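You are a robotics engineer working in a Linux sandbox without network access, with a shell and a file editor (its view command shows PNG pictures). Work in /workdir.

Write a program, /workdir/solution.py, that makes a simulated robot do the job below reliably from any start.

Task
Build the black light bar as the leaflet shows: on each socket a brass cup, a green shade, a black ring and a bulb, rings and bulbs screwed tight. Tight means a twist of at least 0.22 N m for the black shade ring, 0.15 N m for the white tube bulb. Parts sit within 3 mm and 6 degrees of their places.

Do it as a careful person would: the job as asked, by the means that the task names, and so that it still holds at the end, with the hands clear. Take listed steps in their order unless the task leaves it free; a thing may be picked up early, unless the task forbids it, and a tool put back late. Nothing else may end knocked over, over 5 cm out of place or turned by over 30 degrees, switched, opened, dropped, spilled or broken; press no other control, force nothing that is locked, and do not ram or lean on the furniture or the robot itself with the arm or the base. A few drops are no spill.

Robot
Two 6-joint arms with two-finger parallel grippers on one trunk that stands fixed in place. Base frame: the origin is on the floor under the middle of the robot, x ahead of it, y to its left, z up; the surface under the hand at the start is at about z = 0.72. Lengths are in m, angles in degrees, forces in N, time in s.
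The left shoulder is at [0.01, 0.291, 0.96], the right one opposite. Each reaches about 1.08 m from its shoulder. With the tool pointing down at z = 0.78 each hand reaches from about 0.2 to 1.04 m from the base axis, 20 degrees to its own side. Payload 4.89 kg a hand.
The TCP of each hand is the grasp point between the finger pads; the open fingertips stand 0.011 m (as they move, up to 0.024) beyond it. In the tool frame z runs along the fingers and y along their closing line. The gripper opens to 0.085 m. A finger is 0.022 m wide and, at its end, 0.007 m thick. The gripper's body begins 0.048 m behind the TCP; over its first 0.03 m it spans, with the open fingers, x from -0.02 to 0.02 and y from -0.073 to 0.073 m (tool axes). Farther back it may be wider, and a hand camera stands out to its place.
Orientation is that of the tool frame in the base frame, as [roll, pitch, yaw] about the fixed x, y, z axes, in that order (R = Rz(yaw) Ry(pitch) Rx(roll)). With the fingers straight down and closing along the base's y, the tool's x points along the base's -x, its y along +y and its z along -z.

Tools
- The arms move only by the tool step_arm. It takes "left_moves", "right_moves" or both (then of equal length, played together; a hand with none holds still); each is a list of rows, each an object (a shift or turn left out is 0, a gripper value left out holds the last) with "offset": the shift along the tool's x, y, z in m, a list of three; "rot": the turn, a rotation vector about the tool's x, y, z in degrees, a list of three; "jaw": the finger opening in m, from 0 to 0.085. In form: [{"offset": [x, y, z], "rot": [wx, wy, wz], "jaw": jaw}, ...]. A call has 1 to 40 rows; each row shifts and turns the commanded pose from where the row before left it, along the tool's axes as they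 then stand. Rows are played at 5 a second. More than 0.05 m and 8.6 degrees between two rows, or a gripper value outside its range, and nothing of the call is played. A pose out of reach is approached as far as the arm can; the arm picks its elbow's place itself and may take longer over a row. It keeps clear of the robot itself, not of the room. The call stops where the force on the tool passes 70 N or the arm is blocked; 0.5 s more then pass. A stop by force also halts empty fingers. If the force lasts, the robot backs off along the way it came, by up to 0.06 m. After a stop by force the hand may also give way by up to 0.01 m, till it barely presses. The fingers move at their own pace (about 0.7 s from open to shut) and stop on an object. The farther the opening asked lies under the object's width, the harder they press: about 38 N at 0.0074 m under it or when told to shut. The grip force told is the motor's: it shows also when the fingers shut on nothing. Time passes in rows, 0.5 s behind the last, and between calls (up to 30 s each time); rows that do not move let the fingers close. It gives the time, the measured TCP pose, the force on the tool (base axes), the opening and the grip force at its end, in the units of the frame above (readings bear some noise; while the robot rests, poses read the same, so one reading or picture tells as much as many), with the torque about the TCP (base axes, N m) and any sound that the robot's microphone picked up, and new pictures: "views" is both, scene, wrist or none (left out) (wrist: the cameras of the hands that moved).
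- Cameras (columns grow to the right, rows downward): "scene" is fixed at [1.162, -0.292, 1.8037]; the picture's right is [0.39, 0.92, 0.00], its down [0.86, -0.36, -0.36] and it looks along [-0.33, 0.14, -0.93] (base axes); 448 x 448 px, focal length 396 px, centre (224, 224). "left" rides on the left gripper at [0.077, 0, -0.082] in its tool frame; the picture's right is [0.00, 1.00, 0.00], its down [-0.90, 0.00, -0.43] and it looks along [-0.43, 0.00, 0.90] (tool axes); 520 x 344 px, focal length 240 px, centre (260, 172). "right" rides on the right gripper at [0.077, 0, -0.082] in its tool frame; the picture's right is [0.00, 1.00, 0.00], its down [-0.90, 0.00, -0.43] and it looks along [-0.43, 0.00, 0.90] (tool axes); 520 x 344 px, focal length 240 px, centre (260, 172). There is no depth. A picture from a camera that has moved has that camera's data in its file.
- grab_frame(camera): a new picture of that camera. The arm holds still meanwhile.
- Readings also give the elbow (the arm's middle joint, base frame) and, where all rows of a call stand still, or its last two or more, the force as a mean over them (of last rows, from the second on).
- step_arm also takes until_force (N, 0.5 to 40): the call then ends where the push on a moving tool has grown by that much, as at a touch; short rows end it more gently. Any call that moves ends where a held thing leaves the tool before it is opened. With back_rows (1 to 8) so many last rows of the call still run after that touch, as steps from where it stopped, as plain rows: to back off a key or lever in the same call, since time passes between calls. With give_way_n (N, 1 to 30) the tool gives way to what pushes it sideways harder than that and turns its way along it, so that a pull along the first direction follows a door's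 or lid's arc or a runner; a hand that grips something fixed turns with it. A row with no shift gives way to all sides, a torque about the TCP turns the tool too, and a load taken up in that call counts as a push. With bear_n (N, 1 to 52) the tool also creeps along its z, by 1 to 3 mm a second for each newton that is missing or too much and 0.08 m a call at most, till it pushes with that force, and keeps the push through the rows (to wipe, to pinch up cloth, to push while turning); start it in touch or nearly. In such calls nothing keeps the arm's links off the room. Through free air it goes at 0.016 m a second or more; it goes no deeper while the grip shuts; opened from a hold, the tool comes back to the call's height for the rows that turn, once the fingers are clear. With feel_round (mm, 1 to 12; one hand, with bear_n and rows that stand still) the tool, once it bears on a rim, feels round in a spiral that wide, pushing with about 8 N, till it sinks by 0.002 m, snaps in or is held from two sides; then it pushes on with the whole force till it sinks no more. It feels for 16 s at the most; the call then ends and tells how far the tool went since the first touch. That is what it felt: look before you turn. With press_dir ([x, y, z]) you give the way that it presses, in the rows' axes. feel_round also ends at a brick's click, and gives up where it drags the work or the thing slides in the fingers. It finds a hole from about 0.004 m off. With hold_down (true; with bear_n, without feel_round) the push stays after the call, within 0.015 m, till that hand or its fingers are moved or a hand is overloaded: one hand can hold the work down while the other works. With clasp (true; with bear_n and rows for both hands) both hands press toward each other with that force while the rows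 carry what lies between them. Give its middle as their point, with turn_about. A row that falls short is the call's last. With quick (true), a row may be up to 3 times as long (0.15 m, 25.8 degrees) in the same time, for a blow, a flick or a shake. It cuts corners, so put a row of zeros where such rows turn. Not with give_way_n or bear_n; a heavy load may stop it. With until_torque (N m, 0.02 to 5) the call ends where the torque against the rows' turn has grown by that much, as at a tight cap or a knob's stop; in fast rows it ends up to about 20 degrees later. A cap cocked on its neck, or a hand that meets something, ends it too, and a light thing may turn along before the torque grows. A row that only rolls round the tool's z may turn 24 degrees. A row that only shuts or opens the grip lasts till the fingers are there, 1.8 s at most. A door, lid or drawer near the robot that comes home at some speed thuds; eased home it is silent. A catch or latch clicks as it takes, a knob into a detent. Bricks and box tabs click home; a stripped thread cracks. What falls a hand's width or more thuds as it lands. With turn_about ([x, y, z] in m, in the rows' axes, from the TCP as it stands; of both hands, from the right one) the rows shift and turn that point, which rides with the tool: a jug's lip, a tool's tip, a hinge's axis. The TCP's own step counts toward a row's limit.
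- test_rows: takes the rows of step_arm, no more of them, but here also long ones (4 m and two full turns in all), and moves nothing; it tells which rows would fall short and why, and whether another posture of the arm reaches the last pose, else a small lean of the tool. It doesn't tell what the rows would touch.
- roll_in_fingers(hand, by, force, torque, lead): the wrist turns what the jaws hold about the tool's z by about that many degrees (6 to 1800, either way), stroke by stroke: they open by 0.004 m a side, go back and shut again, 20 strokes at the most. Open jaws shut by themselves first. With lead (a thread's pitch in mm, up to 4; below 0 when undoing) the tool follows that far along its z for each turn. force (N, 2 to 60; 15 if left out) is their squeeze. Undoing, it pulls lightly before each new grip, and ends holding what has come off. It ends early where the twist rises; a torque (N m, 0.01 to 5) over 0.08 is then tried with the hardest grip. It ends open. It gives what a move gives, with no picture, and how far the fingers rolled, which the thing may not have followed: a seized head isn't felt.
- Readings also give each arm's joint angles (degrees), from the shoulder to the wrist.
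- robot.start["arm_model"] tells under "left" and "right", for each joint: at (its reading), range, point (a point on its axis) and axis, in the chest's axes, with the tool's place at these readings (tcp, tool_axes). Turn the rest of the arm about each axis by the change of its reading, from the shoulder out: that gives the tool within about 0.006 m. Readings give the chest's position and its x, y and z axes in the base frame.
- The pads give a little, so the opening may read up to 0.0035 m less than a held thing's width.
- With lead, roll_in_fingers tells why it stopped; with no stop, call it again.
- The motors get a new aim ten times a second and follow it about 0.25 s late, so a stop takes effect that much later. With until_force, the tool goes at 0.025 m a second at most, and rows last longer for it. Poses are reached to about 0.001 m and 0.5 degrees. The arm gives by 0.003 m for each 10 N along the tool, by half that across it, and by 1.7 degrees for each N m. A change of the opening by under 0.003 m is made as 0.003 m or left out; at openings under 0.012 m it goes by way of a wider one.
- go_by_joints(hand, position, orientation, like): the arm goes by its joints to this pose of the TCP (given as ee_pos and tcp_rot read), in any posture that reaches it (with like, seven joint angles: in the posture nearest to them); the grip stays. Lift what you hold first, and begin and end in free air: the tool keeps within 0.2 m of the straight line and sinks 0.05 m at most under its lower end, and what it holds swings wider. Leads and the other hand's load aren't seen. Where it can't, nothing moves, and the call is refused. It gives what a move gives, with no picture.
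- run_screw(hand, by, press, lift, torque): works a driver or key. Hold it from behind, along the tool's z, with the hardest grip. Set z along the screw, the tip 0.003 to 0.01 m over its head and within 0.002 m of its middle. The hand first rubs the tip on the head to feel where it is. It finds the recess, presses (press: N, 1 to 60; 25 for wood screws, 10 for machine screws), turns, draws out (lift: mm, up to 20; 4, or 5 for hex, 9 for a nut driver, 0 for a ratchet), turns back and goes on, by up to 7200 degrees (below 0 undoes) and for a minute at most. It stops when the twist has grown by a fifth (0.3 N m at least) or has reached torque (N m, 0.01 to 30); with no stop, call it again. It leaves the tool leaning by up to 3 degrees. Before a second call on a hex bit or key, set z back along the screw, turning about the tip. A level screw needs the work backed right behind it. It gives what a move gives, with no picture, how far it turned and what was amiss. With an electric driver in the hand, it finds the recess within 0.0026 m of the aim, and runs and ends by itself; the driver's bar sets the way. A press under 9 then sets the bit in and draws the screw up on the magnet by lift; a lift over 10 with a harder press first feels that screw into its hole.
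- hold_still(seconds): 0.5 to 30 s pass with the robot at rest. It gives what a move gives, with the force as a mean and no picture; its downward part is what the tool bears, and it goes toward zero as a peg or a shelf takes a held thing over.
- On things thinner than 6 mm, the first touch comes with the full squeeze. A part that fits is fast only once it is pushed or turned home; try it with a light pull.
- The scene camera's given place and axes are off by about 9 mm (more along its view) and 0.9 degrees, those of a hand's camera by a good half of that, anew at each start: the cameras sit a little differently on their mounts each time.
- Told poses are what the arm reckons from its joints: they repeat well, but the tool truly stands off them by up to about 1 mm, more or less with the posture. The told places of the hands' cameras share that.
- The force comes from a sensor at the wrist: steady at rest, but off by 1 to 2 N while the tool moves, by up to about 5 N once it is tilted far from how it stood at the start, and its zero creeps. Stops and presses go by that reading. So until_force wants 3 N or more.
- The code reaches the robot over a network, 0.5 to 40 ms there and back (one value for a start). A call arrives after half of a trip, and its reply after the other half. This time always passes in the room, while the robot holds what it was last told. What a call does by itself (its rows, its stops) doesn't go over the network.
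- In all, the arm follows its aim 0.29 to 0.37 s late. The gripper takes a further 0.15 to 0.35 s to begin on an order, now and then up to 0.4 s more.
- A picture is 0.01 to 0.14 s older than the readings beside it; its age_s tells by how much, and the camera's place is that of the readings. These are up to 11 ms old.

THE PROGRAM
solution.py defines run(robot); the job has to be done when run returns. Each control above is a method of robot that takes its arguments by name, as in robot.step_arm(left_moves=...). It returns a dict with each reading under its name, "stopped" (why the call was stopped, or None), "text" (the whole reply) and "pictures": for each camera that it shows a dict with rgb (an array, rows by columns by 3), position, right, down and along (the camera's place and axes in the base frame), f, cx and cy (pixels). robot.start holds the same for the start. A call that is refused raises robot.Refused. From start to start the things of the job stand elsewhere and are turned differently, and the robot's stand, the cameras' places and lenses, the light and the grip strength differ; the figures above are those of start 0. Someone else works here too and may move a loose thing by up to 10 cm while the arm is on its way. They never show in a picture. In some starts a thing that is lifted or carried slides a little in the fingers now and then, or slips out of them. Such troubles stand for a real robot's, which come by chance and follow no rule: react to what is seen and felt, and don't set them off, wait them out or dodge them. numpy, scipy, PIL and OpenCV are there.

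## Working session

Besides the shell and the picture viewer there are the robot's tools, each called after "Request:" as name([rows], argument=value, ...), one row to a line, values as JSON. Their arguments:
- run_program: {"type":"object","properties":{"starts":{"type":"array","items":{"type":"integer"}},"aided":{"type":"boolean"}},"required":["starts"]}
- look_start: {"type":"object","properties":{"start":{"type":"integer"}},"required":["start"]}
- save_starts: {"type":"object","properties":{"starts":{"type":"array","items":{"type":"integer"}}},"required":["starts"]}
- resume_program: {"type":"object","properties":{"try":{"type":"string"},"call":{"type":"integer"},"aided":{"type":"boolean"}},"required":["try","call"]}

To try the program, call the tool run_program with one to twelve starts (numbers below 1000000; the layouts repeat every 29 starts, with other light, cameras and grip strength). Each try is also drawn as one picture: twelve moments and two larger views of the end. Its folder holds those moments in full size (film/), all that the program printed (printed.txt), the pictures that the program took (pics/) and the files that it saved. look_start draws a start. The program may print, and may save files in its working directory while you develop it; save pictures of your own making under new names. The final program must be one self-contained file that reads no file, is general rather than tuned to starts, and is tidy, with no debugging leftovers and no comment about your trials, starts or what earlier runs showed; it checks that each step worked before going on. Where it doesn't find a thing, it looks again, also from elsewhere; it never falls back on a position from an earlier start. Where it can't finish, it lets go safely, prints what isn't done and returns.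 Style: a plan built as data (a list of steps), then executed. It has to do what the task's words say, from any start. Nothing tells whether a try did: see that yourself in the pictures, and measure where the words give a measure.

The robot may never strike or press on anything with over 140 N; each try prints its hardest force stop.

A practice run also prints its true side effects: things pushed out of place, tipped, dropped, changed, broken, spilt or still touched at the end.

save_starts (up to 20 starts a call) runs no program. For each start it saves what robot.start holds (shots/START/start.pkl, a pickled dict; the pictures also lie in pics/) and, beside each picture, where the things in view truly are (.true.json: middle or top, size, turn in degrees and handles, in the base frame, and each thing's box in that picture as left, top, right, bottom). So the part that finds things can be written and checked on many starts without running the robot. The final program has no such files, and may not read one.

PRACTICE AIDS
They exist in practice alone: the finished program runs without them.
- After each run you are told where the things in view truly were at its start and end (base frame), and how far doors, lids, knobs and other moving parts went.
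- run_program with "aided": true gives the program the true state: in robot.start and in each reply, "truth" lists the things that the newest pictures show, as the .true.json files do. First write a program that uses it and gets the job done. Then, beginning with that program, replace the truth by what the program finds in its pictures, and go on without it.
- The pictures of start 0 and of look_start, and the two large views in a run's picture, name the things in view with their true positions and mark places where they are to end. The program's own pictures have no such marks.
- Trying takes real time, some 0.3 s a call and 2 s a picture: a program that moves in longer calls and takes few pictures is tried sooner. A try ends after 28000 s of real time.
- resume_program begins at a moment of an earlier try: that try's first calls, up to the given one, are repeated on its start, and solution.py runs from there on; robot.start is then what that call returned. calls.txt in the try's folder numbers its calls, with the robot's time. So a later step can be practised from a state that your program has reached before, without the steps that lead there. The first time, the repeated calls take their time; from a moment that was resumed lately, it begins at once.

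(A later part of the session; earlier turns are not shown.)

```bash
cd /workdir && cat src/d_vision.py
```

```text
# -------------------------------------------------------------------------- vision

# Agreements between a thing and a picture: worth a closer look, there, well fitted, and beyond doubt.
LIKELY, SEEN, GOOD, SURE = 0.36, 0.48, 0.62, 0.74
SIGHT = 0.95    # the depth up to which things are sought in a picture


@dataclass(eq=False)
class Mount:
    """How a camera truly sits, in the frame in which it is told to sit."""
    pose: np.ndarray

    @property
    def middle(self):
        return np.zeros(3)


class Match(NamedTuple):
    """Edge points of a thing, in its own frame, and the lines in a picture on which they were seen."""
    view: "View"
    thing: Thing
    points: np.ndarray
    pixels: np.ndarray
    normals: np.ndarray
    weights: np.ndarray

    def misses(self):
        return ((self.view.pixels(place(self.thing.pose, self.points)) - self.pixels) * self.normals).sum(1)


class View:
    """A picture, the camera that took it, and balls round the parts of the robot that may be in the way."""

    def __init__(self, picture, mount, shields):
        self.told = frame(np.stack([picture[name] for name in ("right", "down", "along")], 1), picture["position"])
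        self.mount, self.shields = mount, shields
        self.focal, self.centre = picture["f"], np.array([picture["cx"], picture["cy"]]) - 0.5
        self.rgb = cv2.GaussianBlur(np.asarray(picture["rgb"], np.float32), (0, 0), 0.6)

    @property
    def pose(self):
        return self.told @ self.mount.pose

    @property
    def eye(self):
        return self.pose[:3, 3]

    def pixels(self, points):
        seen = local(self.pose, points)
        return seen[..., :2] / np.maximum(seen[..., 2:], 1e-3) * self.focal + self.centre

    def scale(self, point):
        """Pixels to the metre at a point."""
        return self.focal / max(local(self.pose, point)[2], 0.03)

    def close_to(self, thing):
        return self.scale(thing.middle) > 600

    def sample(self, image, pixels):
        return cv2.remap(image, pixels.astype(np.float32), None, cv2.INTER_LINEAR, borderMode=cv2.BORDER_REPLICATE)

    def frames(self, pixels):
        return ((pixels > 2) & (pixels < np.array(self.rgb.shape[1::-1]) - 3)).all(-1)

    def shows(self, points, things, margin=-0.0004):
        """Which points are in the picture and hidden neither by the robot nor by one of the things."""
        free = self.frames(self.pixels(points))
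        away = np.linalg.norm(points - self.eye, axis=1)
        rays = (points - self.eye) / away[:, None]
        for centres, radii, solid in [(*self.shields, None)] + [(t.middle[None], KINDS[t.kind].size, t) for t in things]:
            along = rays @ (centres - self.eye).T
            beside = ((centres - self.eye) ** 2).sum(1) - along ** 2
            if solid is None:
                free &= ~((beside < (radii + margin) ** 2) & (along > 0) & (along < away[:, None])).any(1)
                continue
            crossing = np.flatnonzero(free & (beside[:, 0] < (radii + margin) ** 2) & (along[:, 0] - radii < away))
            depths = np.minimum(along[crossing] + np.linspace(-radii, radii, 90), away[crossing, None] - 0.002)
            free[crossing] = solid.distance(self.eye + depths[..., None] * rays[crossing, None]).min(1) > margin
        return free

    def edges(self, thing, things):
        edges = thing.edges(self.eye)
        return edges.only(self.shows(edges.points, {thing, *things}))

    def share(self, thing, things):
        """The share of a thing's edges that the picture has in it."""
        return len(self.edges(thing, things).points) / len(thing.edges(self.eye).points)

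    def match(self, thing, things, reach):
        """Seek each visible edge point of a thing this many pixels to either side of where it should be."""
        points, runs, outs, cues = self.edges(thing, things)
        if not len(points):
            return Match(self, thing, points, np.zeros((0, 2)), np.zeros((0, 2)), np.zeros(0))
        pixels = self.pixels(points)
        normals = unit(self.pixels(points + 1e-4 * runs) - pixels)[:, ::-1] * (1, -1)
        normals *= np.sign(((self.pixels(points + 1e-4 * outs) - pixels) * normals).sum(1))[:, None]
        offsets = np.arange(-reach - 1.5, reach + 1.6, 0.5)
        across = pixels[:, None] + offsets[:, None] * normals[:, None]
        profile = sum(self.sample(self.rgb, across + side * normals[:, None, ::-1] * (1, -1)) for side in (-1, 0, 1)) / 3
        step = (profile[:, :-4] - profile[:, 4:]) / (profile.mean((1, 2), keepdims=True) + 12)
        step = np.where(cues.any(1)[:, None], np.einsum("nmc,nc->nm", step, cues), np.abs(step).mean(2))
        before, here, after, offsets = step[:, :-2], step[:, 1:-1], step[:, 2:], offsets[3:-3]
        peaks = np.where((here >= before) & (here > after), here, 0)
        best = np.arange(len(points)), (np.tanh(peaks / 0.4) * np.exp(-(offsets / reach) ** 2 / 2)).argmax(1)
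        fine = (before - after)[best] / np.minimum(4 * (before + after - 2 * here)[best], -1e-6)
        found = pixels + (offsets[best[1]] + np.clip(fine, -0.25, 0.25))[:, None] * normals
        weights = np.clip((peaks[best] - 0.03) / 0.12, 0, 1)
        return Match(self, thing, local(thing.pose, points), found, normals, weights)

    def agreement(self, thing, things, least=0.25):
        """The share of a thing's visible edges that the picture bears out; lower where less than the least share shows.

        A dim thing is judged by its shading as well or, from afar, by that alone."""
        shares = [self.likeness(thing, things, np.zeros((1, 3)))[0]] if thing.dim else []
        if not thing.dim or self.close_to(thing):
            match = self.match(thing, things, 2)
            slack = max(0.8, 0.0009 * self.scale(thing.middle))
            borne = np.minimum(2 * match.weights, 1) * np.exp(-(match.misses() / slack) ** 2 / 2)
            shares.append(borne.sum() / max(len(borne), least * len(thing.edges(self.eye).points)))
        return float(np.mean(shares))

    def shading(self, thing):
        """Points on and around a black thing, and how dark each is, as a log, for three amounts of gloss on its top."""
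        size, ahead = KINDS[thing.kind].size, unit(thing.middle - self.eye)
        disc = patch((0, 0), 1.5 * size, size / 8)
        disc = disc[np.linalg.norm(disc, axis=1) < 1.5 * size]
        rays = unit(place(shift(thing.middle) @ swing(Z, ahead), disc) - self.eye)
        depths = np.linalg.norm(thing.middle - self.eye) + np.linspace(-size, size, 60)
        along = self.eye + depths[:, None] * rays[:, None]
        inside = thing.distance(along) < 0.0003
        hit, surface = inside.any(1), along[np.arange(len(rays)), inside.argmax(1)]
        lit = hit & (thing.distance(surface + 0.002 * Z) > 0.0007)
        ground = self.eye + rays * (TABLE - self.eye[2]) / np.minimum(rays[:, 2:], -0.1)
        beside = np.maximum(np.linalg.norm((ground - thing.middle)[:, :2], axis=1) - 0.8 * size, 0)
        shade = np.where(hit, 1.5, 0.75 * np.exp(-beside / 0.008))
        return np.where(hit[:, None], surface, ground), np.where(lit[:, None], (0.1, 0.35, 0.7), shade[:, None])

    def likeness(self, thing, things, offsets, thin=1):
        """How much the picture is like the shading of a black thing that is shifted by each of the offsets, from 0 to 1."""
        points, tones = (column[::thin] for column in self.shading(thing))
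        if things:
            shown = self.shows(points, [other for other in things if other is not thing], 0.006)
            if shown.mean() < 0.4 or not (tones[shown, -1] > 0.4).any():
                return np.zeros(len(offsets))
            points, tones = points[shown], tones[shown]
        pixels = self.pixels(points + offsets[:, None])
        logs = np.log(self.sample(self.rgb, pixels) + 8)
        slopes = np.linalg.qr(np.c_[np.ones(len(tones)), pixels[0]])[0]
        light, shades = (rows - rows @ slopes @ slopes.T for rows in (logs.mean(2), tones.T))
        contrast = -light @ shades.T / (shades ** 2).sum(1)
        explained = ((unit(light) @ unit(shades).T) ** 2 * np.clip(contrast / 0.5, 0, 1)).max(1)
        warmth = (logs[..., 0] - logs[..., 2])[:, tones[:, -1] > 0.4].mean(1)
        return explained * np.clip((0.3 - warmth) / 0.15, 0, 1) * self.frames(pixels).mean(1)

    def softened(self, kind, point):
        """The log of the picture, as blurred as suits a search for this kind of thing near a point."""
        blur = 0.3 * KINDS[kind].grid * self.focal / np.linalg.norm(self.eye - point)
        return np.log(cv2.GaussianBlur(self.rgb, (0, 0), max(0.3, blur)) + 12)

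    def contrast(self, logs, edges, grid, offsets):
        """How much these edges stand out, give or take a step of the grid, when they are shifted by each of the offsets."""
        edges = edges.only(np.linspace(0, len(edges.points) - 1, 48).astype(int))
        inner, outer = (self.pixels(edges.points + side * grid * edges.outs + offsets[:, None]) for side in (-0.8, 0.8))
        step = self.sample(logs, inner) - self.sample(logs, outer)
        step = np.where(edges.cues.any(1), np.einsum("snc,nc->sn", step, edges.cues), np.abs(step.sum(2)) / 5)
        return (np.tanh(step / 0.2) * self.frames(outer)).mean(1)

    def search(self, kind, rests, spots, count):
        """The poses, each a resting pose shifted to one of the spots, at which a thing's edges stand out most."""
        sort = KINDS[kind]
        middles = spots + place(rests[0], sort.middle * Z)
        spots = spots[self.shows(middles, []) & (local(self.pose, middles)[:, 2] < SIGHT)]
        if not len(spots):
            return []
        centre = spots.mean(0) + TABLE * Z
        logs, span = self.softened(kind, centre), np.linalg.norm(self.eye - centre)
        tiles = np.unique(np.floor((spots - spots.min(0)) / (0.2 * span)), axis=0, return_inverse=True)[1].ravel()
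        scores = np.zeros((len(spots), len(rests)))
        for tile, (index, rest) in product(range(tiles.max() + 1), enumerate(rests)):
            group = spots[tiles == tile]
            thing, offsets = Thing(kind, shift(group.mean(0)) @ rest), group - group.mean(0)
            scores[tiles == tile, index] = (self.likeness(thing, [], offsets, thin=3) if thing.dim else
                                            self.contrast(logs, thing.edges(self.eye), sort.grid, offsets))
        poses, best = [], scores.max(1)
        while len(poses) < count and best.max() > 0.1:
            spot = best.argmax()
            poses.append(shift(spots[spot]) @ rests[scores[spot].argmax()])
            best[np.linalg.norm(spots - spots[spot], axis=1) < 0.5 * sort.size] = 0
        return poses


class Freedom(NamedTuple):
    """How far something may be off: along and about three axes, in metres and degrees."""
    shifts: tuple
    turns: tuple
    axes: np.ndarray = np.eye(3)


ON_TABLE = Freedom((0.02, 0.02, 0.0001), (0.03, 0.03, 15))
ROUGHLY = Freedom((0.02, 0.02, 0.02), (0.03, 0.03, 15))
NEARLY_FIXED = Freedom((0.004, 0.004, 0.0001), (0.03, 0.03, 0.3))
IN_BLOCK = Freedom((0.003, 0.003, 0.0001), (1, 1, 0.1))
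ON_SOCKET = Freedom((0.002, 0.002, 0.01), (4, 4, 0.1))
ANYHOW = Freedom((0.01, 0.01, 0.01), (15, 15, 15))
HAND_CAMERA = Freedom((0.006, 0.006, 0.006), (0.6, 0.6, 0.6))


class Fit:
    """Moves things and camera mounts, within their freedom, until they agree with the edges in pictures."""

    def __init__(self, freedoms):
        self.freedoms = freedoms
        self.slots = {body: slice(6 * index, 6 * index + 6) for index, body in enumerate(freedoms)}
        self.starts = {body: (body.pose, body.middle) for body in freedoms}
        self.spread = np.concatenate([np.r_[f.shifts, np.radians(f.turns)] for f in freedoms.values()])
        self.state = np.zeros(len(self.spread))

    def slopes(self, match):
        """How the misses of a match change with the state."""
        view, thing = match.view, match.thing
        points = place(thing.pose, match.points)
        seen = local(view.pose, points)
        pull = np.c_[match.normals, -(match.normals * seen[:, :2]).sum(1) / seen[:, 2]] * view.focal / seen[:, 2:]
        slopes = np.zeros((len(points), len(self.state)))
        for body, arms, pulls in ((view.mount, seen, -pull), (thing, points - thing.middle, pull @ view.pose[:3, :3].T)):
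            if body in self.slots:
                axes = self.freedoms[body].axes
                slopes[:, self.slots[body]] = np.c_[pulls @ axes, np.cross(arms, pulls) @ axes]
        return slopes * self.spread

    def solve(self, matches, slack):
        """Settle on these matches; one that misses by much more than slack pixels counts for little."""
        for _ in range(4):
            stiffness, load = np.eye(len(self.state)), -self.state
            for match in matches:
                misses, slopes = match.misses(), self.slopes(match)
                weighted = slopes.T * match.weights / (1 + (misses / slack) ** 2)
                stiffness, load = stiffness + weighted @ slopes, load - weighted @ misses
            self.state = self.state + np.linalg.solve(stiffness, load)
            for body, (pose, middle) in self.starts.items():
                offset, spin = (self.state * self.spread)[self.slots[body]].reshape(2, 3) @ self.freedoms[body].axes.T
                body.pose = shift(offset) @ about(middle, frame(Rotation.from_rotvec(spin).as_matrix())) @ pose

    def run(self, pairs, things, reach):
        """Match and solve in turn on pairs of a view and a thing, from this reach in metres down to a pixel or two."""
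        for share in (1.0, 0.6, 0.3, 0.15, 0.0):
            reaches = [max(2.0, np.ceil(share * reach * view.scale(thing.middle))) for view, thing in pairs]
            matches = [view.match(thing, things, pixels) for (view, thing), pixels in zip(pairs, reaches)]
            self.solve(matches, max(reaches) / 4)


def witnesses(views, thing, others):
    """The few views that show the most of a thing, and show it largest."""
    worth = {view: view.share(thing, others) ** 2 * view.scale(thing.middle) for view in views}
    return [view for view in sorted(views, key=worth.get, reverse=True)[:3] if worth[view] >= 0.4 * max(worth.values())]


def accord(views, thing, others, least=0.25):
    return np.mean([view.agreement(thing, others, least) for view in views])


def snap(views, thing, others, freedom, reach):
    """Move a thing to where the views show it, if that is within reach."""
    if thing.dim:
        for step in (reach / 2, reach / 6, reach / 18):
            offsets = patch((0, 0), 2 * step, step)
            likeness = sum(view.likeness(thing, others, offsets) for view in views)
            thing.pose = shift(offsets[likeness.argmax()] * (likeness.max() > 0)) @ thing.pose
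    if not thing.dim or thing.axis[2] < 0.8 or views[0].close_to(thing):
        Fit({thing: freedom}).run([(view, thing) for view in views], others, reach / 3 if thing.dim else reach)


def locate(views, thing, others, freedom, motions, least=0.25, enough=GOOD, toll=0):
    """Fit a thing from where it should be and, till it fits well enough, from after each of these motions.

    Returns the best agreement, less a toll for each metre moved, and its pose; the thing itself stays as it is."""
    best, views = (0.0, thing.pose), witnesses(views, thing, others)
    for motion in [np.eye(4), *motions]:
        if best[0] < enough:
            trial = Thing(thing.kind, motion @ thing.pose)
            snap(views, trial, others, freedom, 0.004)
            merit = accord(views, trial, others, least) - toll * gap(thing.pose, trial.pose)[0]
            best = max(best, (merit, trial.pose), key=lambda pair: pair[0])
    return best


def nudges(*distances):
    """Level shifts to all sides by each of these distances."""
    return shift([way * distance for distance in distances
                  for way in spokes(np.linspace(0, 2 * np.pi, round(distance / 0.001), endpoint=False))])


def patch(centre, half, step):
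    """A square grid of spots on the floor plan."""
    axes = [np.arange(middle - reach, middle + reach + 1e-9, step) for middle, reach in zip(centre[:2], np.broadcast_to(half, 2))]
    return np.stack(np.meshgrid(*axes, [0.0]), -1).reshape(-1, 3)


def overlaps(thing, others):
    if thing.kind not in PARTS:
        return any(other.distance(thing.middle) < 0.01 for other in others)
    centres, radii = thing.balls()
    if thing.kind == "bulb" and thing.axis[2] > 0.8:
        others = [other for other in others if other.kind != "block"]
    nested = thing.kind != "shade" and thing.pose[2, 3] > TABLE + 0.001
    return any((other.distance(centres) - 0.3 * radii).min() < 0 or
               np.linalg.norm(other.middle - thing.middle) < 0.02 and not (nested and other.kind == "shade") for other in others)


def distinct(found):
    """Of things with their agreements, the likeliest first, without those that a likelier one leaves no room for."""
    kept = []
    for agreement, thing in sorted(found, key=lambda pair: -pair[0]):
        if not overlaps(thing, [other for _, other in kept]):
            kept.append((agreement, thing))
    return kept


def candidates(views, kind, rests, spots, known, count):
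    """Up to count things of a kind that the views may show on these spots, each with its agreement."""
    found = []
    for view in views:
        for pose in view.search(kind, rests, spots, count + 4):
            thing = Thing(kind, pose)
            if not any(agreement > GOOD and np.linalg.norm(other.middle - thing.middle) < 0.02 for agreement, other in found):
                best = witnesses(views, thing, known)
                snap(best, thing, known, ON_TABLE, 1.5 * KINDS[kind].grid)
                if not overlaps(thing, known):
                    found = distinct(found + [(accord(best, thing, known, 0.6), thing)])
        if sum(agreement > GOOD + 0.04 for agreement, _ in found) >= count:
            break
    return found[:count]


def any_pose(views, rough, others):
    """The pose, at any slant and at any depth along the first view's sight, in which the views best show a part.

    Returns the agreement and the part."""
    kind, grid, ray = rough.kind, KINDS[rough.kind].grid, rough.middle - views[0].eye
    offsets = np.concatenate([patch((0, 0), 4 * grid, grid) + ray * rise / ray[2] for rise in np.arange(-0.028, 0.05, 1.5 * grid)])
    logs, seeds = [view.softened(kind, rough.middle) for view in views], []
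    for rest in slants(kind):
        thing = Thing(kind, shift(rough.middle * (1, 1, 0)) @ rest)
        score = sum(view.contrast(log, view.edges(thing, []), grid, offsets) for view, log in zip(views, logs))
        seeds.append((score.max(), Thing(kind, shift(offsets[score.argmax()]) @ thing.pose)))
    fits = []
    for _, thing in sorted(seeds, key=lambda seed: -seed[0])[:4]:
        for reach in (1.5 * grid, grid):
            Fit({thing: ANYHOW}).run([(view, thing) for view in views], others, reach)
        fits.append((accord(views, thing, others, 0.4), thing))
    return max(fits, key=lambda fit: fit[0])


def find_propped(views, kind, spots, known):
    """The best agreement of these views with a part that lies on or against the known things, and that part."""
    rests, best = slants(kind), (0.0, None)
    level = place(rests[0], KINDS[kind].middle * Z)
    spots = spots[np.min([thing.distance(spots + level) for thing in known], axis=0) < KINDS[kind].size + 0.005]
    for view in views if len(views) > 1 else ():
        for pose in view.search(kind, rests, spots[np.linalg.norm(spots + level - view.eye, axis=1) < 0.4], 3):
            rough = Thing(kind, pose)
            others = witnesses([other for other in views if other is not view], rough, known)
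            if all(other.share(rough, known) > 0.15 for other in others):
                agreement, thing = any_pose([view] + others, rough, known)
                if agreement > best[0] and not overlaps(thing, known):
                    best = agreement, thing
            if best[0] > GOOD:
                return best
    return best
```

```bash
cd /workdir && cat src/e_hand.py
```

```text
# --------------------------------------------------------------------------- motion

class Rig:
    """The robot's controls and its latest readings."""

    def __init__(self, robot):
        self.robot, self.readings = robot, dict(robot.start)

    def call(self, control, **arguments):
        try:
            reply = getattr(self.robot, control)(**arguments)
        except self.robot.Refused as refusal:
            raise Trouble(f"{control} was refused: {refusal}") from None
        self.readings.update(reply)
        return reply


def eased(length, stride):
    """Shares of a way at which to put rows so that the hand gathers and loses speed gently."""
    times = np.linspace(0, 1, int(1.5 * length / stride + 2.5 * min(length / stride, 1)) + 2)[1:]
    return times ** 2 * (3 - 2 * times)


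def between(start, end, shares):
    spin = Rotation.from_matrix(start[:3, :3].T @ end[:3, :3]).as_rotvec()
    axes = start[:3, :3] @ Rotation.from_rotvec(np.outer(shares, spin)).as_matrix()
    return frame(axes, start[:3, 3] + np.outer(shares, end[:3, 3] - start[:3, 3]))


class Hand:
    """One arm and its gripper: where they are, what they hold, and their moves."""

    STILL = {"offset": [0.0, 0.0, 0.0]}
    TURN_AS_LENGTH = 0.0055   # a degree of turn counts as this much way when rows are spaced

    def __init__(self, rig, room, arm):
        self.rig, self.room, self.arm, self.side = rig, room, arm, arm.side
        self.mount = Mount(np.eye(4))
        self.view = self.camera = None                  # the last view, and the camera's pose in the tool frame
        self.held = self.hold = self.grasp = None       # a part, the tool's pose in its frame, and the grasp

    def reading(self, name):
        return np.array(self.rig.readings[f"{self.side}_{name}"], float)

    @property
    def pose(self):
        return frame(Rotation.from_euler("xyz", self.reading("tcp_rot"), degrees=True).as_matrix(), self.reading("ee_pos"))

    @property
    def joints(self):
        return self.arm.joints(self.pose)

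    @property
    def opening(self):
        return min(float(self.reading("opening")), 0.085)

    def balls(self):
        """Balls round the hand and what it holds, in the tool frame."""
        balls = hand_balls(self.opening)
        if self.held:
            centres, radii = Thing(self.held.kind, np.linalg.inv(self.hold)).balls()
            balls = np.r_[balls, np.c_[centres, radii, np.zeros_like(radii)]]
        return balls

    def play(self, rows, **options):
        """Play rows; returns the last reply, whose stop, if any, is the caller's to judge."""
        for first in range(0, len(rows), 40):
            reply = self.rig.call("step_arm", **{f"{self.side}_moves": rows[first:first + 40]}, **options)
            if reply["stopped"]:
                break
        if self.held:
            self.held.pose = self.pose @ np.linalg.inv(self.hold)
            if "left the tool" in (reply["stopped"] or "") or abs(self.opening - self.grasp.width) > GRIP_SLACK:
                lost, self.held = self.held, None
                self.room.things.remove(lost)
                raise Trouble(f"the {lost.kind} slipped out of the {self.side} hand")
        return reply

    def follow(self, poses, **options):
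        steps = np.linalg.inv(np.r_[self.pose[None], poses[:-1]]) @ poses
        spins = Rotation.from_matrix(steps[:, :3, :3]).as_rotvec(degrees=True)
        reply = self.play([{"offset": step[:3, 3].tolist(), "rot": spin.tolist()} for step, spin in zip(steps, spins)], **options)
        if reply["stopped"] and not options:
            raise Trouble(f"the {self.side} arm stopped: {reply['stopped']}")
        return reply

    def line(self, goal, stride=0.015):
        """Go straight to a pose through free air."""
        length, turned = gap(self.pose, goal)
        self.follow(between(self.pose, goal, eased(length + turned * self.TURN_AS_LENGTH, stride)))

    def feel(self, goal, force):
        """Go slowly and straight toward a pose; returns whether something was touched on the way."""
        count = int(gap(self.pose, goal)[0] / 0.003) + 1
        return bool(self.follow(between(self.pose, goal, np.arange(1, count + 1) / count), until_force=force)["stopped"])

    def sweep(self, way):
        """Go through joint postures, coming to rest at each."""
        for start, end in zip(way, way[1:]):
            shares = np.linspace(0, 1, 25)
            tools = self.arm.tool(start + shares[:, None] * (end - start))
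            gone = np.r_[0, np.cumsum([max(length, turned * self.TURN_AS_LENGTH) for length, turned in map(gap, tools, tools[1:])])]
            if gone[-1] > 1e-4:
                shares = np.interp(eased(gone[-1], 0.028 if self.held else 0.04) * gone[-1], gone, shares)
                self.follow(self.arm.tool(start + shares[:, None] * (end - start)))

    def travel(self, goal):
        """Go to a pose by a way that is clear of everything."""
        try:
            self.sweep(self.room.route(self.arm, self.joints, self.arm.joints(goal), self.balls(), (self.held,)))
            length, turned = gap(self.pose, goal)
            if length > 0.01 or turned > 3:
                raise Trouble(f"the {self.side} arm fell short by {length * 1000:.0f} mm and {turned:.0f} degrees")
        except Trouble:
            self.room.hitches.append(goal)
            raise

    def reach_down(self, goal, thing):
        """Lower the open fingers round a part, ready to stop at a touch."""
        if self.feel(goal, 7):
            if gap(self.pose, goal)[0] > 0.003:
                self.room.hitches.append(goal)
                raise Trouble(f"the hand met something on the way down to the {thing.kind}")
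            self.line(shift(0.001 * way_out(goal)) @ self.pose)

    def park(self):
        if np.abs(self.joints - Arm.PARKED).max() > 2:
            self.travel(self.arm.tool(Arm.PARKED))

    def set_jaw(self, opening):
        if abs(opening - self.opening) > 0.001:
            self.play([{"jaw": float(np.clip(opening, 0, 0.085))}] + [self.STILL] * 4)

    def grip(self, thing, grasp, pick):
        """Shut the fingers firmly on a part and make sure that it is between them."""
        self.set_jaw(grasp.width - 0.014)
        if abs(self.opening - grasp.width) > GRIP_SLACK:
            found = self.opening
            self.set_jaw(grasp.opening)
            raise Trouble(f"the fingers found {found * 1000:.0f} mm where the {thing.kind} should be")
        off_centre = local(self.pose, pick[:3, 3])[1]
        thing.pose = shift(-off_centre * self.pose[:3, 1]) @ thing.pose
        self.held, self.hold, self.grasp = thing, np.linalg.inv(thing.pose) @ self.pose, grasp

    def release(self, opening):
        self.held = None
        self.set_jaw(opening)

    def shields(self, tool):
        """Balls round what may hide things from the camera: the gripper, its own arm and the other arm."""
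        balls = hand_balls(self.opening)
        balls = balls[balls[:, 0] < 0.04]
        own = [column[:Arm.LONG_LINKS] for column in self.arm.balls(self.arm.joints(tool), balls)[:2]]
        pieces = (place(tool, balls[:, :3]), balls[:, 3] + 0.0015), own, self.room.idle[self.side]
        return [np.concatenate(column) for column in zip(*pieces)]

    def look(self):
        picture = self.play([self.STILL] * 2, views="wrist")["pictures"][self.side]
        self.view = View(picture, self.mount, self.shields(self.pose))
        self.camera = np.linalg.inv(self.pose) @ self.view.told
        return self.view

    def sight(self, tool):
        """The geometry of the view that the camera would have with the tool at this pose."""
        view = copy(self.view)
        view.told, view.shields = tool @ self.camera, self.shields(tool)
        return view

    def back_off(self):
        """Rise from wherever the fingers are to where they are over everything on the table."""
        poses = shift(np.arange(0.005, 0.17, 0.005)[:, None] * way_out(self.pose)) @ self.pose
        poses = poses[(poses[:, 2, 3] < TABLE + 0.2) & np.logical_and.accumulate(self.arm.in_range(self.arm.joints(poses)))]
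        if len(poses):
            self.line(poses[-1], 0.008)


def make_way(hands, worker):
    """Only one arm is over the table at a time."""
    for hand in hands:
        if hand is not worker:
            hand.park()
```

```bash
cd /workdir && cat src/f_survey.py
```

```text
# ---------------------------------------------------------------- finding the things

WORK_AREA = (0.7, 0.0), (0.45, 0.8)         # middle and half size of the floor plan that the arms can reach
# Where the right hand looks from, higher than anything on the table: its place, yaw and pitch. The left one mirrors it.
LOOKOUTS = (((0.45, -0.3, 1.3), 45, -20), ((0.55, -0.3, 1.3), 90, 0), ((0.65, -0.4, 1.18), 45, 20), ((0.65, -0.15, 1.3), 0, -20))


def find_bar(view, centre, half):
    """The bar is where three sockets stand in a row. Returns its agreement and the bar as it appears."""
    spots = patch(centre, half, KINDS["socket"].grid)
    sockets = [thing.pose[:3, 3] for _, thing in candidates([view], "socket", [STANDING], spots, [], 8)]
    found = []
    for a, b in combinations(sockets, 2):
        steps = np.linalg.norm(b - a) / (SOCKETS[1] - SOCKETS[0])
        for middle in [(a + b) / 2] if abs(steps - 2) < 0.15 else [a, b] if abs(steps - 1) < 0.08 else []:
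            bar = Thing("bar", shift(middle) @ turn(Z, np.degrees(np.arctan2(*(b - a)[1::-1]))))
            Fit({bar: ROUGHLY}).run([(view, bar)], [], 0.006)
            found.append((view.agreement(bar, [], 0.8), bar))
    return max(found, key=lambda pair: pair[0], default=(0.0, None))


def bar_sightings(views, centre, half):
    """The views that show the bar at about the same place, each with the bar as it appears there."""
    def near(bar):
        return [(view, other) for view, other in seen if np.linalg.norm((other.middle - bar.middle)[:2]) < 0.05]

    seen = []
    for view in views:
        agreement, bar = find_bar(view, centre, half)
        if agreement > SEEN:
            seen.append((view, bar))
        if agreement > SURE:
            centre, half = bar.middle, 0.2
    return max((near(bar) for _, bar in seen), key=len, default=[])


def like_bar(apparent, bar):
    """The pose of an apparent bar, turned end for end if it runs against the known one."""
    return apparent.pose @ turn(Z, 180 * (apparent.pose[:3, 0] @ bar.pose[:3, 0] < 0))


def on_table_top(pose):
    return shift(pose[:3, 3] * (1, 1, 0)) @ STANDING @ turn(Z, np.degrees(np.arctan2(*pose[1::-1, 0])))


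def find_more(views, kind, rests, spots, known, count):
    """Up to count things of a kind that the views show and that are not known yet, each with its agreement."""
    for thing in known:
        spots = spots[thing.distance(spots + place(rests[0], KINDS[kind].middle * Z)) > 0.008]
    found = candidates(views, kind, rests, spots, known, count)
    if kind == "bulb":
        for block, hole in product([thing for thing in known if thing.kind == "block"], BLOCK_HOLES):
            bulb = Thing(kind, block.pose @ shift((hole, 0, 0.004)))
            best = witnesses(views, bulb, known)
            snap(best, bulb, known, IN_BLOCK, 0.005)
            if not overlaps(bulb, known):
                found.append((accord(best, bulb, known, 0.6), bulb))
    return distinct(found)[:count]


class TableMap:
    """Where the views show bare table, on a grid that runs along and across the bar."""

    STEP = 0.01

    def __init__(self, views, bar, things):
        self.pose = bar.pose
        self.along, self.across = np.arange(-80, 81) * self.STEP, np.arange(-70, 71) * self.STEP
        self.points = place(self.pose, np.stack(np.meshgrid(self.along, self.across, [0.0], indexing="ij"), -1)[:, :, 0])
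        sample = bar.distance(self.points) < 0.12
        votes = np.zeros((2,) + sample.shape)
        for view in views:
            seen = view.shows(self.points.reshape(-1, 3), things, 0.008).reshape(sample.shape)
            colour = np.log(view.sample(cv2.GaussianBlur(view.rgb, (0, 0), 1.0), view.pixels(self.points)) + 8)
            if (seen & sample).sum() > 100:
                colour -= np.median(colour[seen & sample], axis=0)
                light = colour.mean(-1)
                tint = np.linalg.norm(colour - light[..., None], axis=-1)
                votes += seen, seen & (tint < 0.11) & (np.abs(light) < 0.8)
        self.seen, self.bare = cells = np.array([votes[0] > 0, votes[1] > 0.7 * votes[0]])
        self.sides = [self.edge(self.across, *cells[:, np.abs(self.along) < 0.45].sum(1), way) for way in (-1, 1)]
        self.within = (self.across > self.sides[0] + 0.025) & (self.across < self.sides[1] - 0.025)
        self.ends = [self.edge(self.along, *cells[..., self.within].sum(2), way) for way in (-1, 1)]

    def edge(self, places, seen, bare, way):
        """How far one way the table is seen to go: till strip after strip shows next to nothing of it."""
        order = np.flatnonzero((places * way > 0) & (seen >= 18))[::way]
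        if not len(order):
            raise Trouble("too little of the table is to be seen")
        gain = np.cumsum(np.minimum(bare[order] / seen[order] / 0.25 - 1, 1))
        going = np.logical_and.accumulate(np.maximum.accumulate(gain) - gain < 5)
        return places[order[gain[going].argmax()]] + way * self.STEP / 2

    def spots(self, step, inset):
        """Spots on the floor plan that lie this far inside the table's edges."""
        low, high = np.array([self.ends, self.sides]).T
        return place(self.pose, patch((low + high) / 2, (high - low) / 2 - inset, step)) * (1, 1, 0)

    def open_spots(self, step):
        """Spots on the table where a part could be, which leaves out the middle of any clutter."""
        spots = self.spots(step, 0.012)
        clutter = cv2.blur((self.seen & ~self.bare).astype(np.float32), (13, 13))
        cells = np.rint((local(self.pose, spots)[:, :2] - (self.along[0], self.across[0])) / self.STEP).astype(int)
        return spots[clutter[tuple(np.clip(cells, 0, np.array(clutter.shape) - 1).T)] < 0.62]

    def bounds(self, things, free):
        """Places to keep out of: a wall where the table isn't seen to go on, and whatever else stands beyond the job.

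        The free points are known to lie on this side of any wall."""
        def beyond(way, start, height):
            return Box((0.5, 2.0, height), self.pose @ shift((way * (start + 0.5), 0, 0)))

        boxes = []
        unknown = (self.seen & ~self.bare)[:, self.within].sum(1) >= 5
        unknown |= self.seen[:, self.within].mean(1) < 0.3
        for way, end in zip((-1, 1), self.ends):
            job = max(way * local(self.pose, thing.middle)[0] + min(KINDS[thing.kind].size, 0.06) for thing in things)
            clear = min(way * self.along[unknown & (way * self.along > job + 0.02)], default=0.8) - 0.015
            if way * end < self.along[-1] - 0.06:
                boxes.append(beyond(way, max(way * end, job - 0.02, *(way * local(self.pose, free)[:, 0])) + 0.033, 2.0))
            if clear < way * end - 0.06:
                boxes += [beyond(way, clear, 0.1), beyond(way, clear + 0.17, 0.3)]
        return boxes


class Eyes:
    """Finds the things and keeps the room's record of them true."""

    def __init__(self, rig, room, hands):
        self.rig, self.room, self.hands = rig, room, hands
        self.views, self.sightings, self.phantoms = [], [], []
        self.table, self.tours = None, 0

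    def tour(self):
        """Take views of the whole table from the lookouts, turned a little differently each time."""
        self.views, aside = [], (0, -12, 8)[self.tours % 3]
        self.tours += 1
        for hand in self.hands:
            make_way(self.hands, None)
            for spot, yaw, pitch in LOOKOUTS:
                tool = shift(spot * hand.arm.mirror) @ turn(Z, (yaw + aside) * hand.arm.mirror[1]) @ turn(Y, 180 + pitch)
                hand.sweep([hand.joints, hand.arm.joints(tool)])
                self.views.append(hand.look())
            hand.sweep([hand.joints, Arm.PARKED])

    def survey(self):
        """Find the bar, the leaflet, the bulb block, the edges of the table and the parts in the views of the tour."""
        seen = bar_sightings(self.views, *WORK_AREA)
        if len(seen) < 3:
            raise Trouble("the bar is nowhere to be seen")
        self.room.things, self.sightings = [Thing("bar", on_table_top(seen[0][1].pose))], []
        self.align(seen)
        self.find_furniture("leaflet", patch(self.room.bar.middle, 0.48, KINDS["leaflet"].grid))
        self.find_furniture("block", patch(self.room.bar.middle, 0.5, KINDS["block"].grid))
        self.map_table()
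        self.complete(self.views, SEEN + 0.1)
        self.map_table()

    def align(self, seen):
        """Fit the bar and the cameras' mounts to these further sightings of the bar and to the earlier ones."""
        bar = self.room.bar
        self.sightings += [view.match(Thing("bar", like_bar(apparent, bar)), [], 2)._replace(thing=bar) for view, apparent in seen]
        for hand in self.hands:
            hand.mount.pose = np.eye(4)
        fit = Fit({bar: ON_TABLE._replace(shifts=(1, 1, 1e-4)), **{hand.mount: HAND_CAMERA for hand in self.hands}})
        for slack in (30, 5, 1):
            fit.solve(self.sightings, slack)
        fit.run([(match.view, bar) for match in self.sightings], [], 0.003)
        if np.median([match.view.agreement(bar, []) for match in self.sightings]) < SEEN:
            raise Trouble("the views of the sockets don't agree")

    def find_furniture(self, kind, spots):
        """Find the one thing of this kind anew; if the views don't show it, it is taken to be where it last was."""
        others = [thing for thing in self.room.things if thing.kind != kind]
        for agreement, thing in find_more(self.views, kind, usual_rests(kind), spots, others, 1):
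            if agreement > SEEN:
                self.room.things = others + [thing]
        if not self.room.all(kind):
            raise Trouble(f"the {kind} is nowhere to be seen")

    def map_table(self):
        self.table = TableMap(self.views, self.room.bar, self.room.things)
        parked = np.concatenate([centres + side * radii[:, None] * Y for centres, radii in self.room.idle.values() for side in (-1, 1)])
        self.room.bounds = self.table.bounds(self.room.things, parked)
        self.room.spots = self.table.spots(0.02, 0.075)

    def calibrate(self, planner):
        """Learn exactly how the hand cameras sit by looking at the sockets from close by and from several sides."""
        seen = []
        for hand in self.hands:
            views = [self.look_from(hand, tool) for tool in planner.calibration_views(hand)]
            close = bar_sightings(views, self.room.bar.middle, 0.23)
            if len(close) < 4 or np.linalg.norm((close[0][1].middle - self.room.bar.middle)[:2]) > 0.05:
                raise Trouble(f"the {hand.side} camera saw too little of the sockets")
            seen += close
        self.align(seen)
        self.room.doubt = 0.0

    def missing(self):
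        return [kind for kind in ("shade", "bulb", "cup", "ring") if len(self.room.all(kind)) < len(SOCKETS)]

    def complete(self, views, least, fallen=False, near=None):
        """Add the missing parts that these views show; only a look from near by may overrule an earlier one."""
        things = self.room.things
        for kind in self.missing():
            spots = self.table.open_spots(KINDS[kind].grid)
            if near is not None:
                spots = spots[np.linalg.norm(spots[:, :2] - near[:2], axis=1) < 0.2]
            count = len(SOCKETS) - len(self.room.all(kind)) + len(self.phantoms)
            found = find_more(views, kind, usual_rests(kind), spots, things, count)
            if fallen and kind in SLEEVES:
                found += find_more(views, kind, yawed(kind, lying(kind), 180), spots, things, count)
            for agreement, thing in sorted(found, key=lambda pair: -pair[0]):
                fooled = near is None and any(np.linalg.norm(thing.middle - spot) < 0.02 for spot in self.phantoms)
                if agreement > least and kind in self.missing() and not fooled and not overlaps(thing, things):
                    things.append(thing)

    def refit(self, views, thing, least):
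        """Bring a thing on the table to where the views show it, if that is near where it was; returns whether it is."""
        in_block = thing.kind == "bulb" and thing.axis[2] > 0.8
        freedom = IN_BLOCK._replace(shifts=(0.01, 0.01, 1e-4)) if in_block else ON_TABLE
        agreement, pose = locate(views, thing, self.room.without(thing), freedom, nudges(0.006, 0.012))
        if agreement > least:
            thing.pose = pose
        thing.proven |= agreement > GOOD
        return agreement > least

    def in_sight(self, views, thing):
        return any(view.share(thing, self.room.things) > 0.5 for view in views)

    def look_from(self, hand, tool):
        make_way(self.hands, hand)
        hand.travel(tool)
        return hand.look()

    def look_round(self, view, target):
        """Refit a part and its neighbours from a close view; those that have gone are sought near by."""
        things = self.room.things
        near = [thing for thing in self.room.on_table() + self.room.all("block")
                if thing is target or thing.distance(target.middle) < 0.1 and self.in_sight([view], thing)]
        for thing in near:
            least = 0.2 if thing is not target else LIKELY if thing.dim else SEEN
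            if not self.refit([view], thing, least) and thing.kind in PARTS:
                things.remove(thing)
                self.complete([view], GOOD, near=target.middle)
                if thing.kind in self.missing() and thing is target:
                    self.phantoms.append(thing.middle)
                    raise Trouble(f"a {thing.kind} is not where it was thought to be")
                if thing.kind in self.missing():
                    things.append(thing)

    def take_stock(self, planner):
        """Bring the record up to date with the views of the tour; what they show poorly or not at all is looked at closely."""
        views = self.views
        if self.refit_bar(views) < LIKELY:
            self.seek_bar(views)
        for thing in self.room.all("leaflet") + self.room.all("block"):
            if not self.refit(views, thing, SEEN):
                self.find_furniture(thing.kind, patch(thing.middle, 0.15, KINDS[thing.kind].grid))
        for thing in self.room.on_table():
            if self.in_sight(views, thing) and not self.refit(views, thing, LIKELY):
                self.room.things.remove(thing)
        self.complete(views, SEEN + 0.1)
        self.complete(views, SEEN + 0.1, fallen=True)
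        self.seek_on_sockets(planner)
        self.seek(planner)
        self.complete(views, LIKELY, fallen=True)
        if self.missing():
            raise Trouble(f"a {self.missing()[0]} is nowhere to be seen")
        self.map_table()
        for thing in self.room.on_table():
            if thing in self.room.things and not thing.proven and not (self.refit(views, thing, GOOD) and thing.proven):
                vantage = planner.vantage(self.hands, thing.middle, 0.25)
                if not vantage:
                    self.room.things.remove(thing)
                    self.phantoms.append(thing.middle)
                    raise Trouble(f"what looks like a {thing.kind} lies out of reach")
                self.look_round(self.look_from(*vantage), thing)

    def seek(self, planner):
        """Seek the missing parts from near by: all over the table and, failing that, on and against the other things."""
        views = []
        for spot in sorted(self.table.spots(0.2, 0.1), key=lambda spot: np.linalg.norm(spot - self.room.bar.middle)):
            vantage = self.missing() and planner.vantage(self.hands, spot + TABLE * Z)
            if vantage:
                views.append(self.look_from(*vantage))
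                self.complete(views[-1:], SEEN + 0.1, fallen=True, near=spot)
        for kind in self.missing():
            agreement, thing = find_propped(views, kind, self.table.spots(KINDS[kind].grid, 0.01), self.room.things)
            if agreement > SEEN + 0.05:
                self.room.things.append(thing)

    def seek_on_sockets(self, planner):
        for kind in self.missing():
            for socket in self.room.open_to(Thing(kind, STANDING)):
                thing = Thing(kind, self.room.seat(socket, SOCKET_TOP), socket=socket)
                if kind in self.missing():
                    self.room.things.append(thing)
                    if not self.inspect(thing, [], self.hands, planner):
                        self.room.things.remove(thing)

    def seek_bar(self, views):
        """Find the bar anew after it has been shifted."""
        seen = bar_sightings(views, self.room.bar.middle, 0.3)
        if len(seen) >= 3:
            self.room.move_bar(on_table_top(like_bar(seen[0][1], self.room.bar)))
            self.refit_bar(views)

    def refit_bar(self, views):
        """Bring the bar, with what is on it, to where the views show it; returns the agreement."""
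        bar = self.room.bar
        agreement, pose = locate(views, bar, self.room.without(bar), NEARLY_FIXED, nudges(0.005), 0.05)
        if agreement > LIKELY:
            self.room.move_bar(pose)
        return agreement

    def refit_hold(self, view, hand):
        """See how the part sits in the fingers, between which it may have slid; returns the agreement."""
        thing, axes = hand.held, hand.pose[:3, :3]
        freedom = Freedom((0.004, 0.0005, 0.004), (4 if thing.kind == "shade" else 0.7, 1.5 if thing.kind == "bulb" else 5, 0.7), axes)
        slides = shift([length * way @ axes[:, [0, 2, 1]].T for length in (0.005, 0.01) for way in spokes(np.arange(8) * np.pi / 4)])
        agreement, pose = locate([view], thing, self.room.without(thing), freedom, slides, enough=0.87, toll=8)
        if agreement > LIKELY:
            thing.pose, hand.hold = pose, np.linalg.inv(pose) @ hand.pose
        return agreement

    def seating(self, views, thing):
        """How well, and in what pose, views show a part on its socket: on the axis or, failing that, hung up askew."""
        def fitted(pose, freedom, reach):
            trial = Thing(thing.kind, pose)
            Fit({trial: freedom}).run([(view, trial) for view in views], others, reach)
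            return accord(views, trial, others), trial.pose

        part, others, top = PARTS[thing.kind], self.room.without(thing), self.room.seat(thing.socket, SOCKET_TOP)
        fits = [fitted(self.room.seat(thing.socket, height), ON_SOCKET, 0.004) for height in {part.set_down, part.home, SOCKET_TOP}]
        if max(agreement for agreement, _ in fits) < SURE and len(views) > 1 and thing.kind in SLEEVES:
            for off, way in product((0.006, 0.018), spokes(np.arange(8) * np.pi / 4)):
                askew = shift(off * way) @ about(top[:3, 3], turn(np.cross(Z, way), 29)) @ top @ shift(-0.008 * Z)
                fits.append(fitted(askew, ANYHOW, 0.006))
        possible = [fit for fit in fits if fit[1][2, 3] > TABLE + part.home - SEAT_SLACK]
        return max(possible, key=lambda fit: fit[0], default=(0.0, thing.pose))

    def inspect(self, thing, views, hands, planner):
        """See how a part sits on its socket, from a second side unless all is plainly well; returns whether it is there."""
        def sits():
            return gap(seat, pose)[0] < SEAT_SLACK and angle(pose[:3, 2], Z) < 10

        seat = self.room.seat(thing.socket, PARTS[thing.kind].set_down)
        agreement, pose = self.seating(views, thing) if views else (0.0, seat)
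        for _ in range(2 - len(views)):
            vantage = not (agreement > SURE and sits()) and planner.vantage(hands, thing.middle, 0.2, *views)
            if vantage:
                views = views + [self.look_from(*vantage)]
                agreement, pose = self.seating(views, thing)
        if agreement > SEEN + 0.05:
            thing.seated, thing.pose = sits(), seat if sits() else pose
        return agreement > SEEN + 0.05
```

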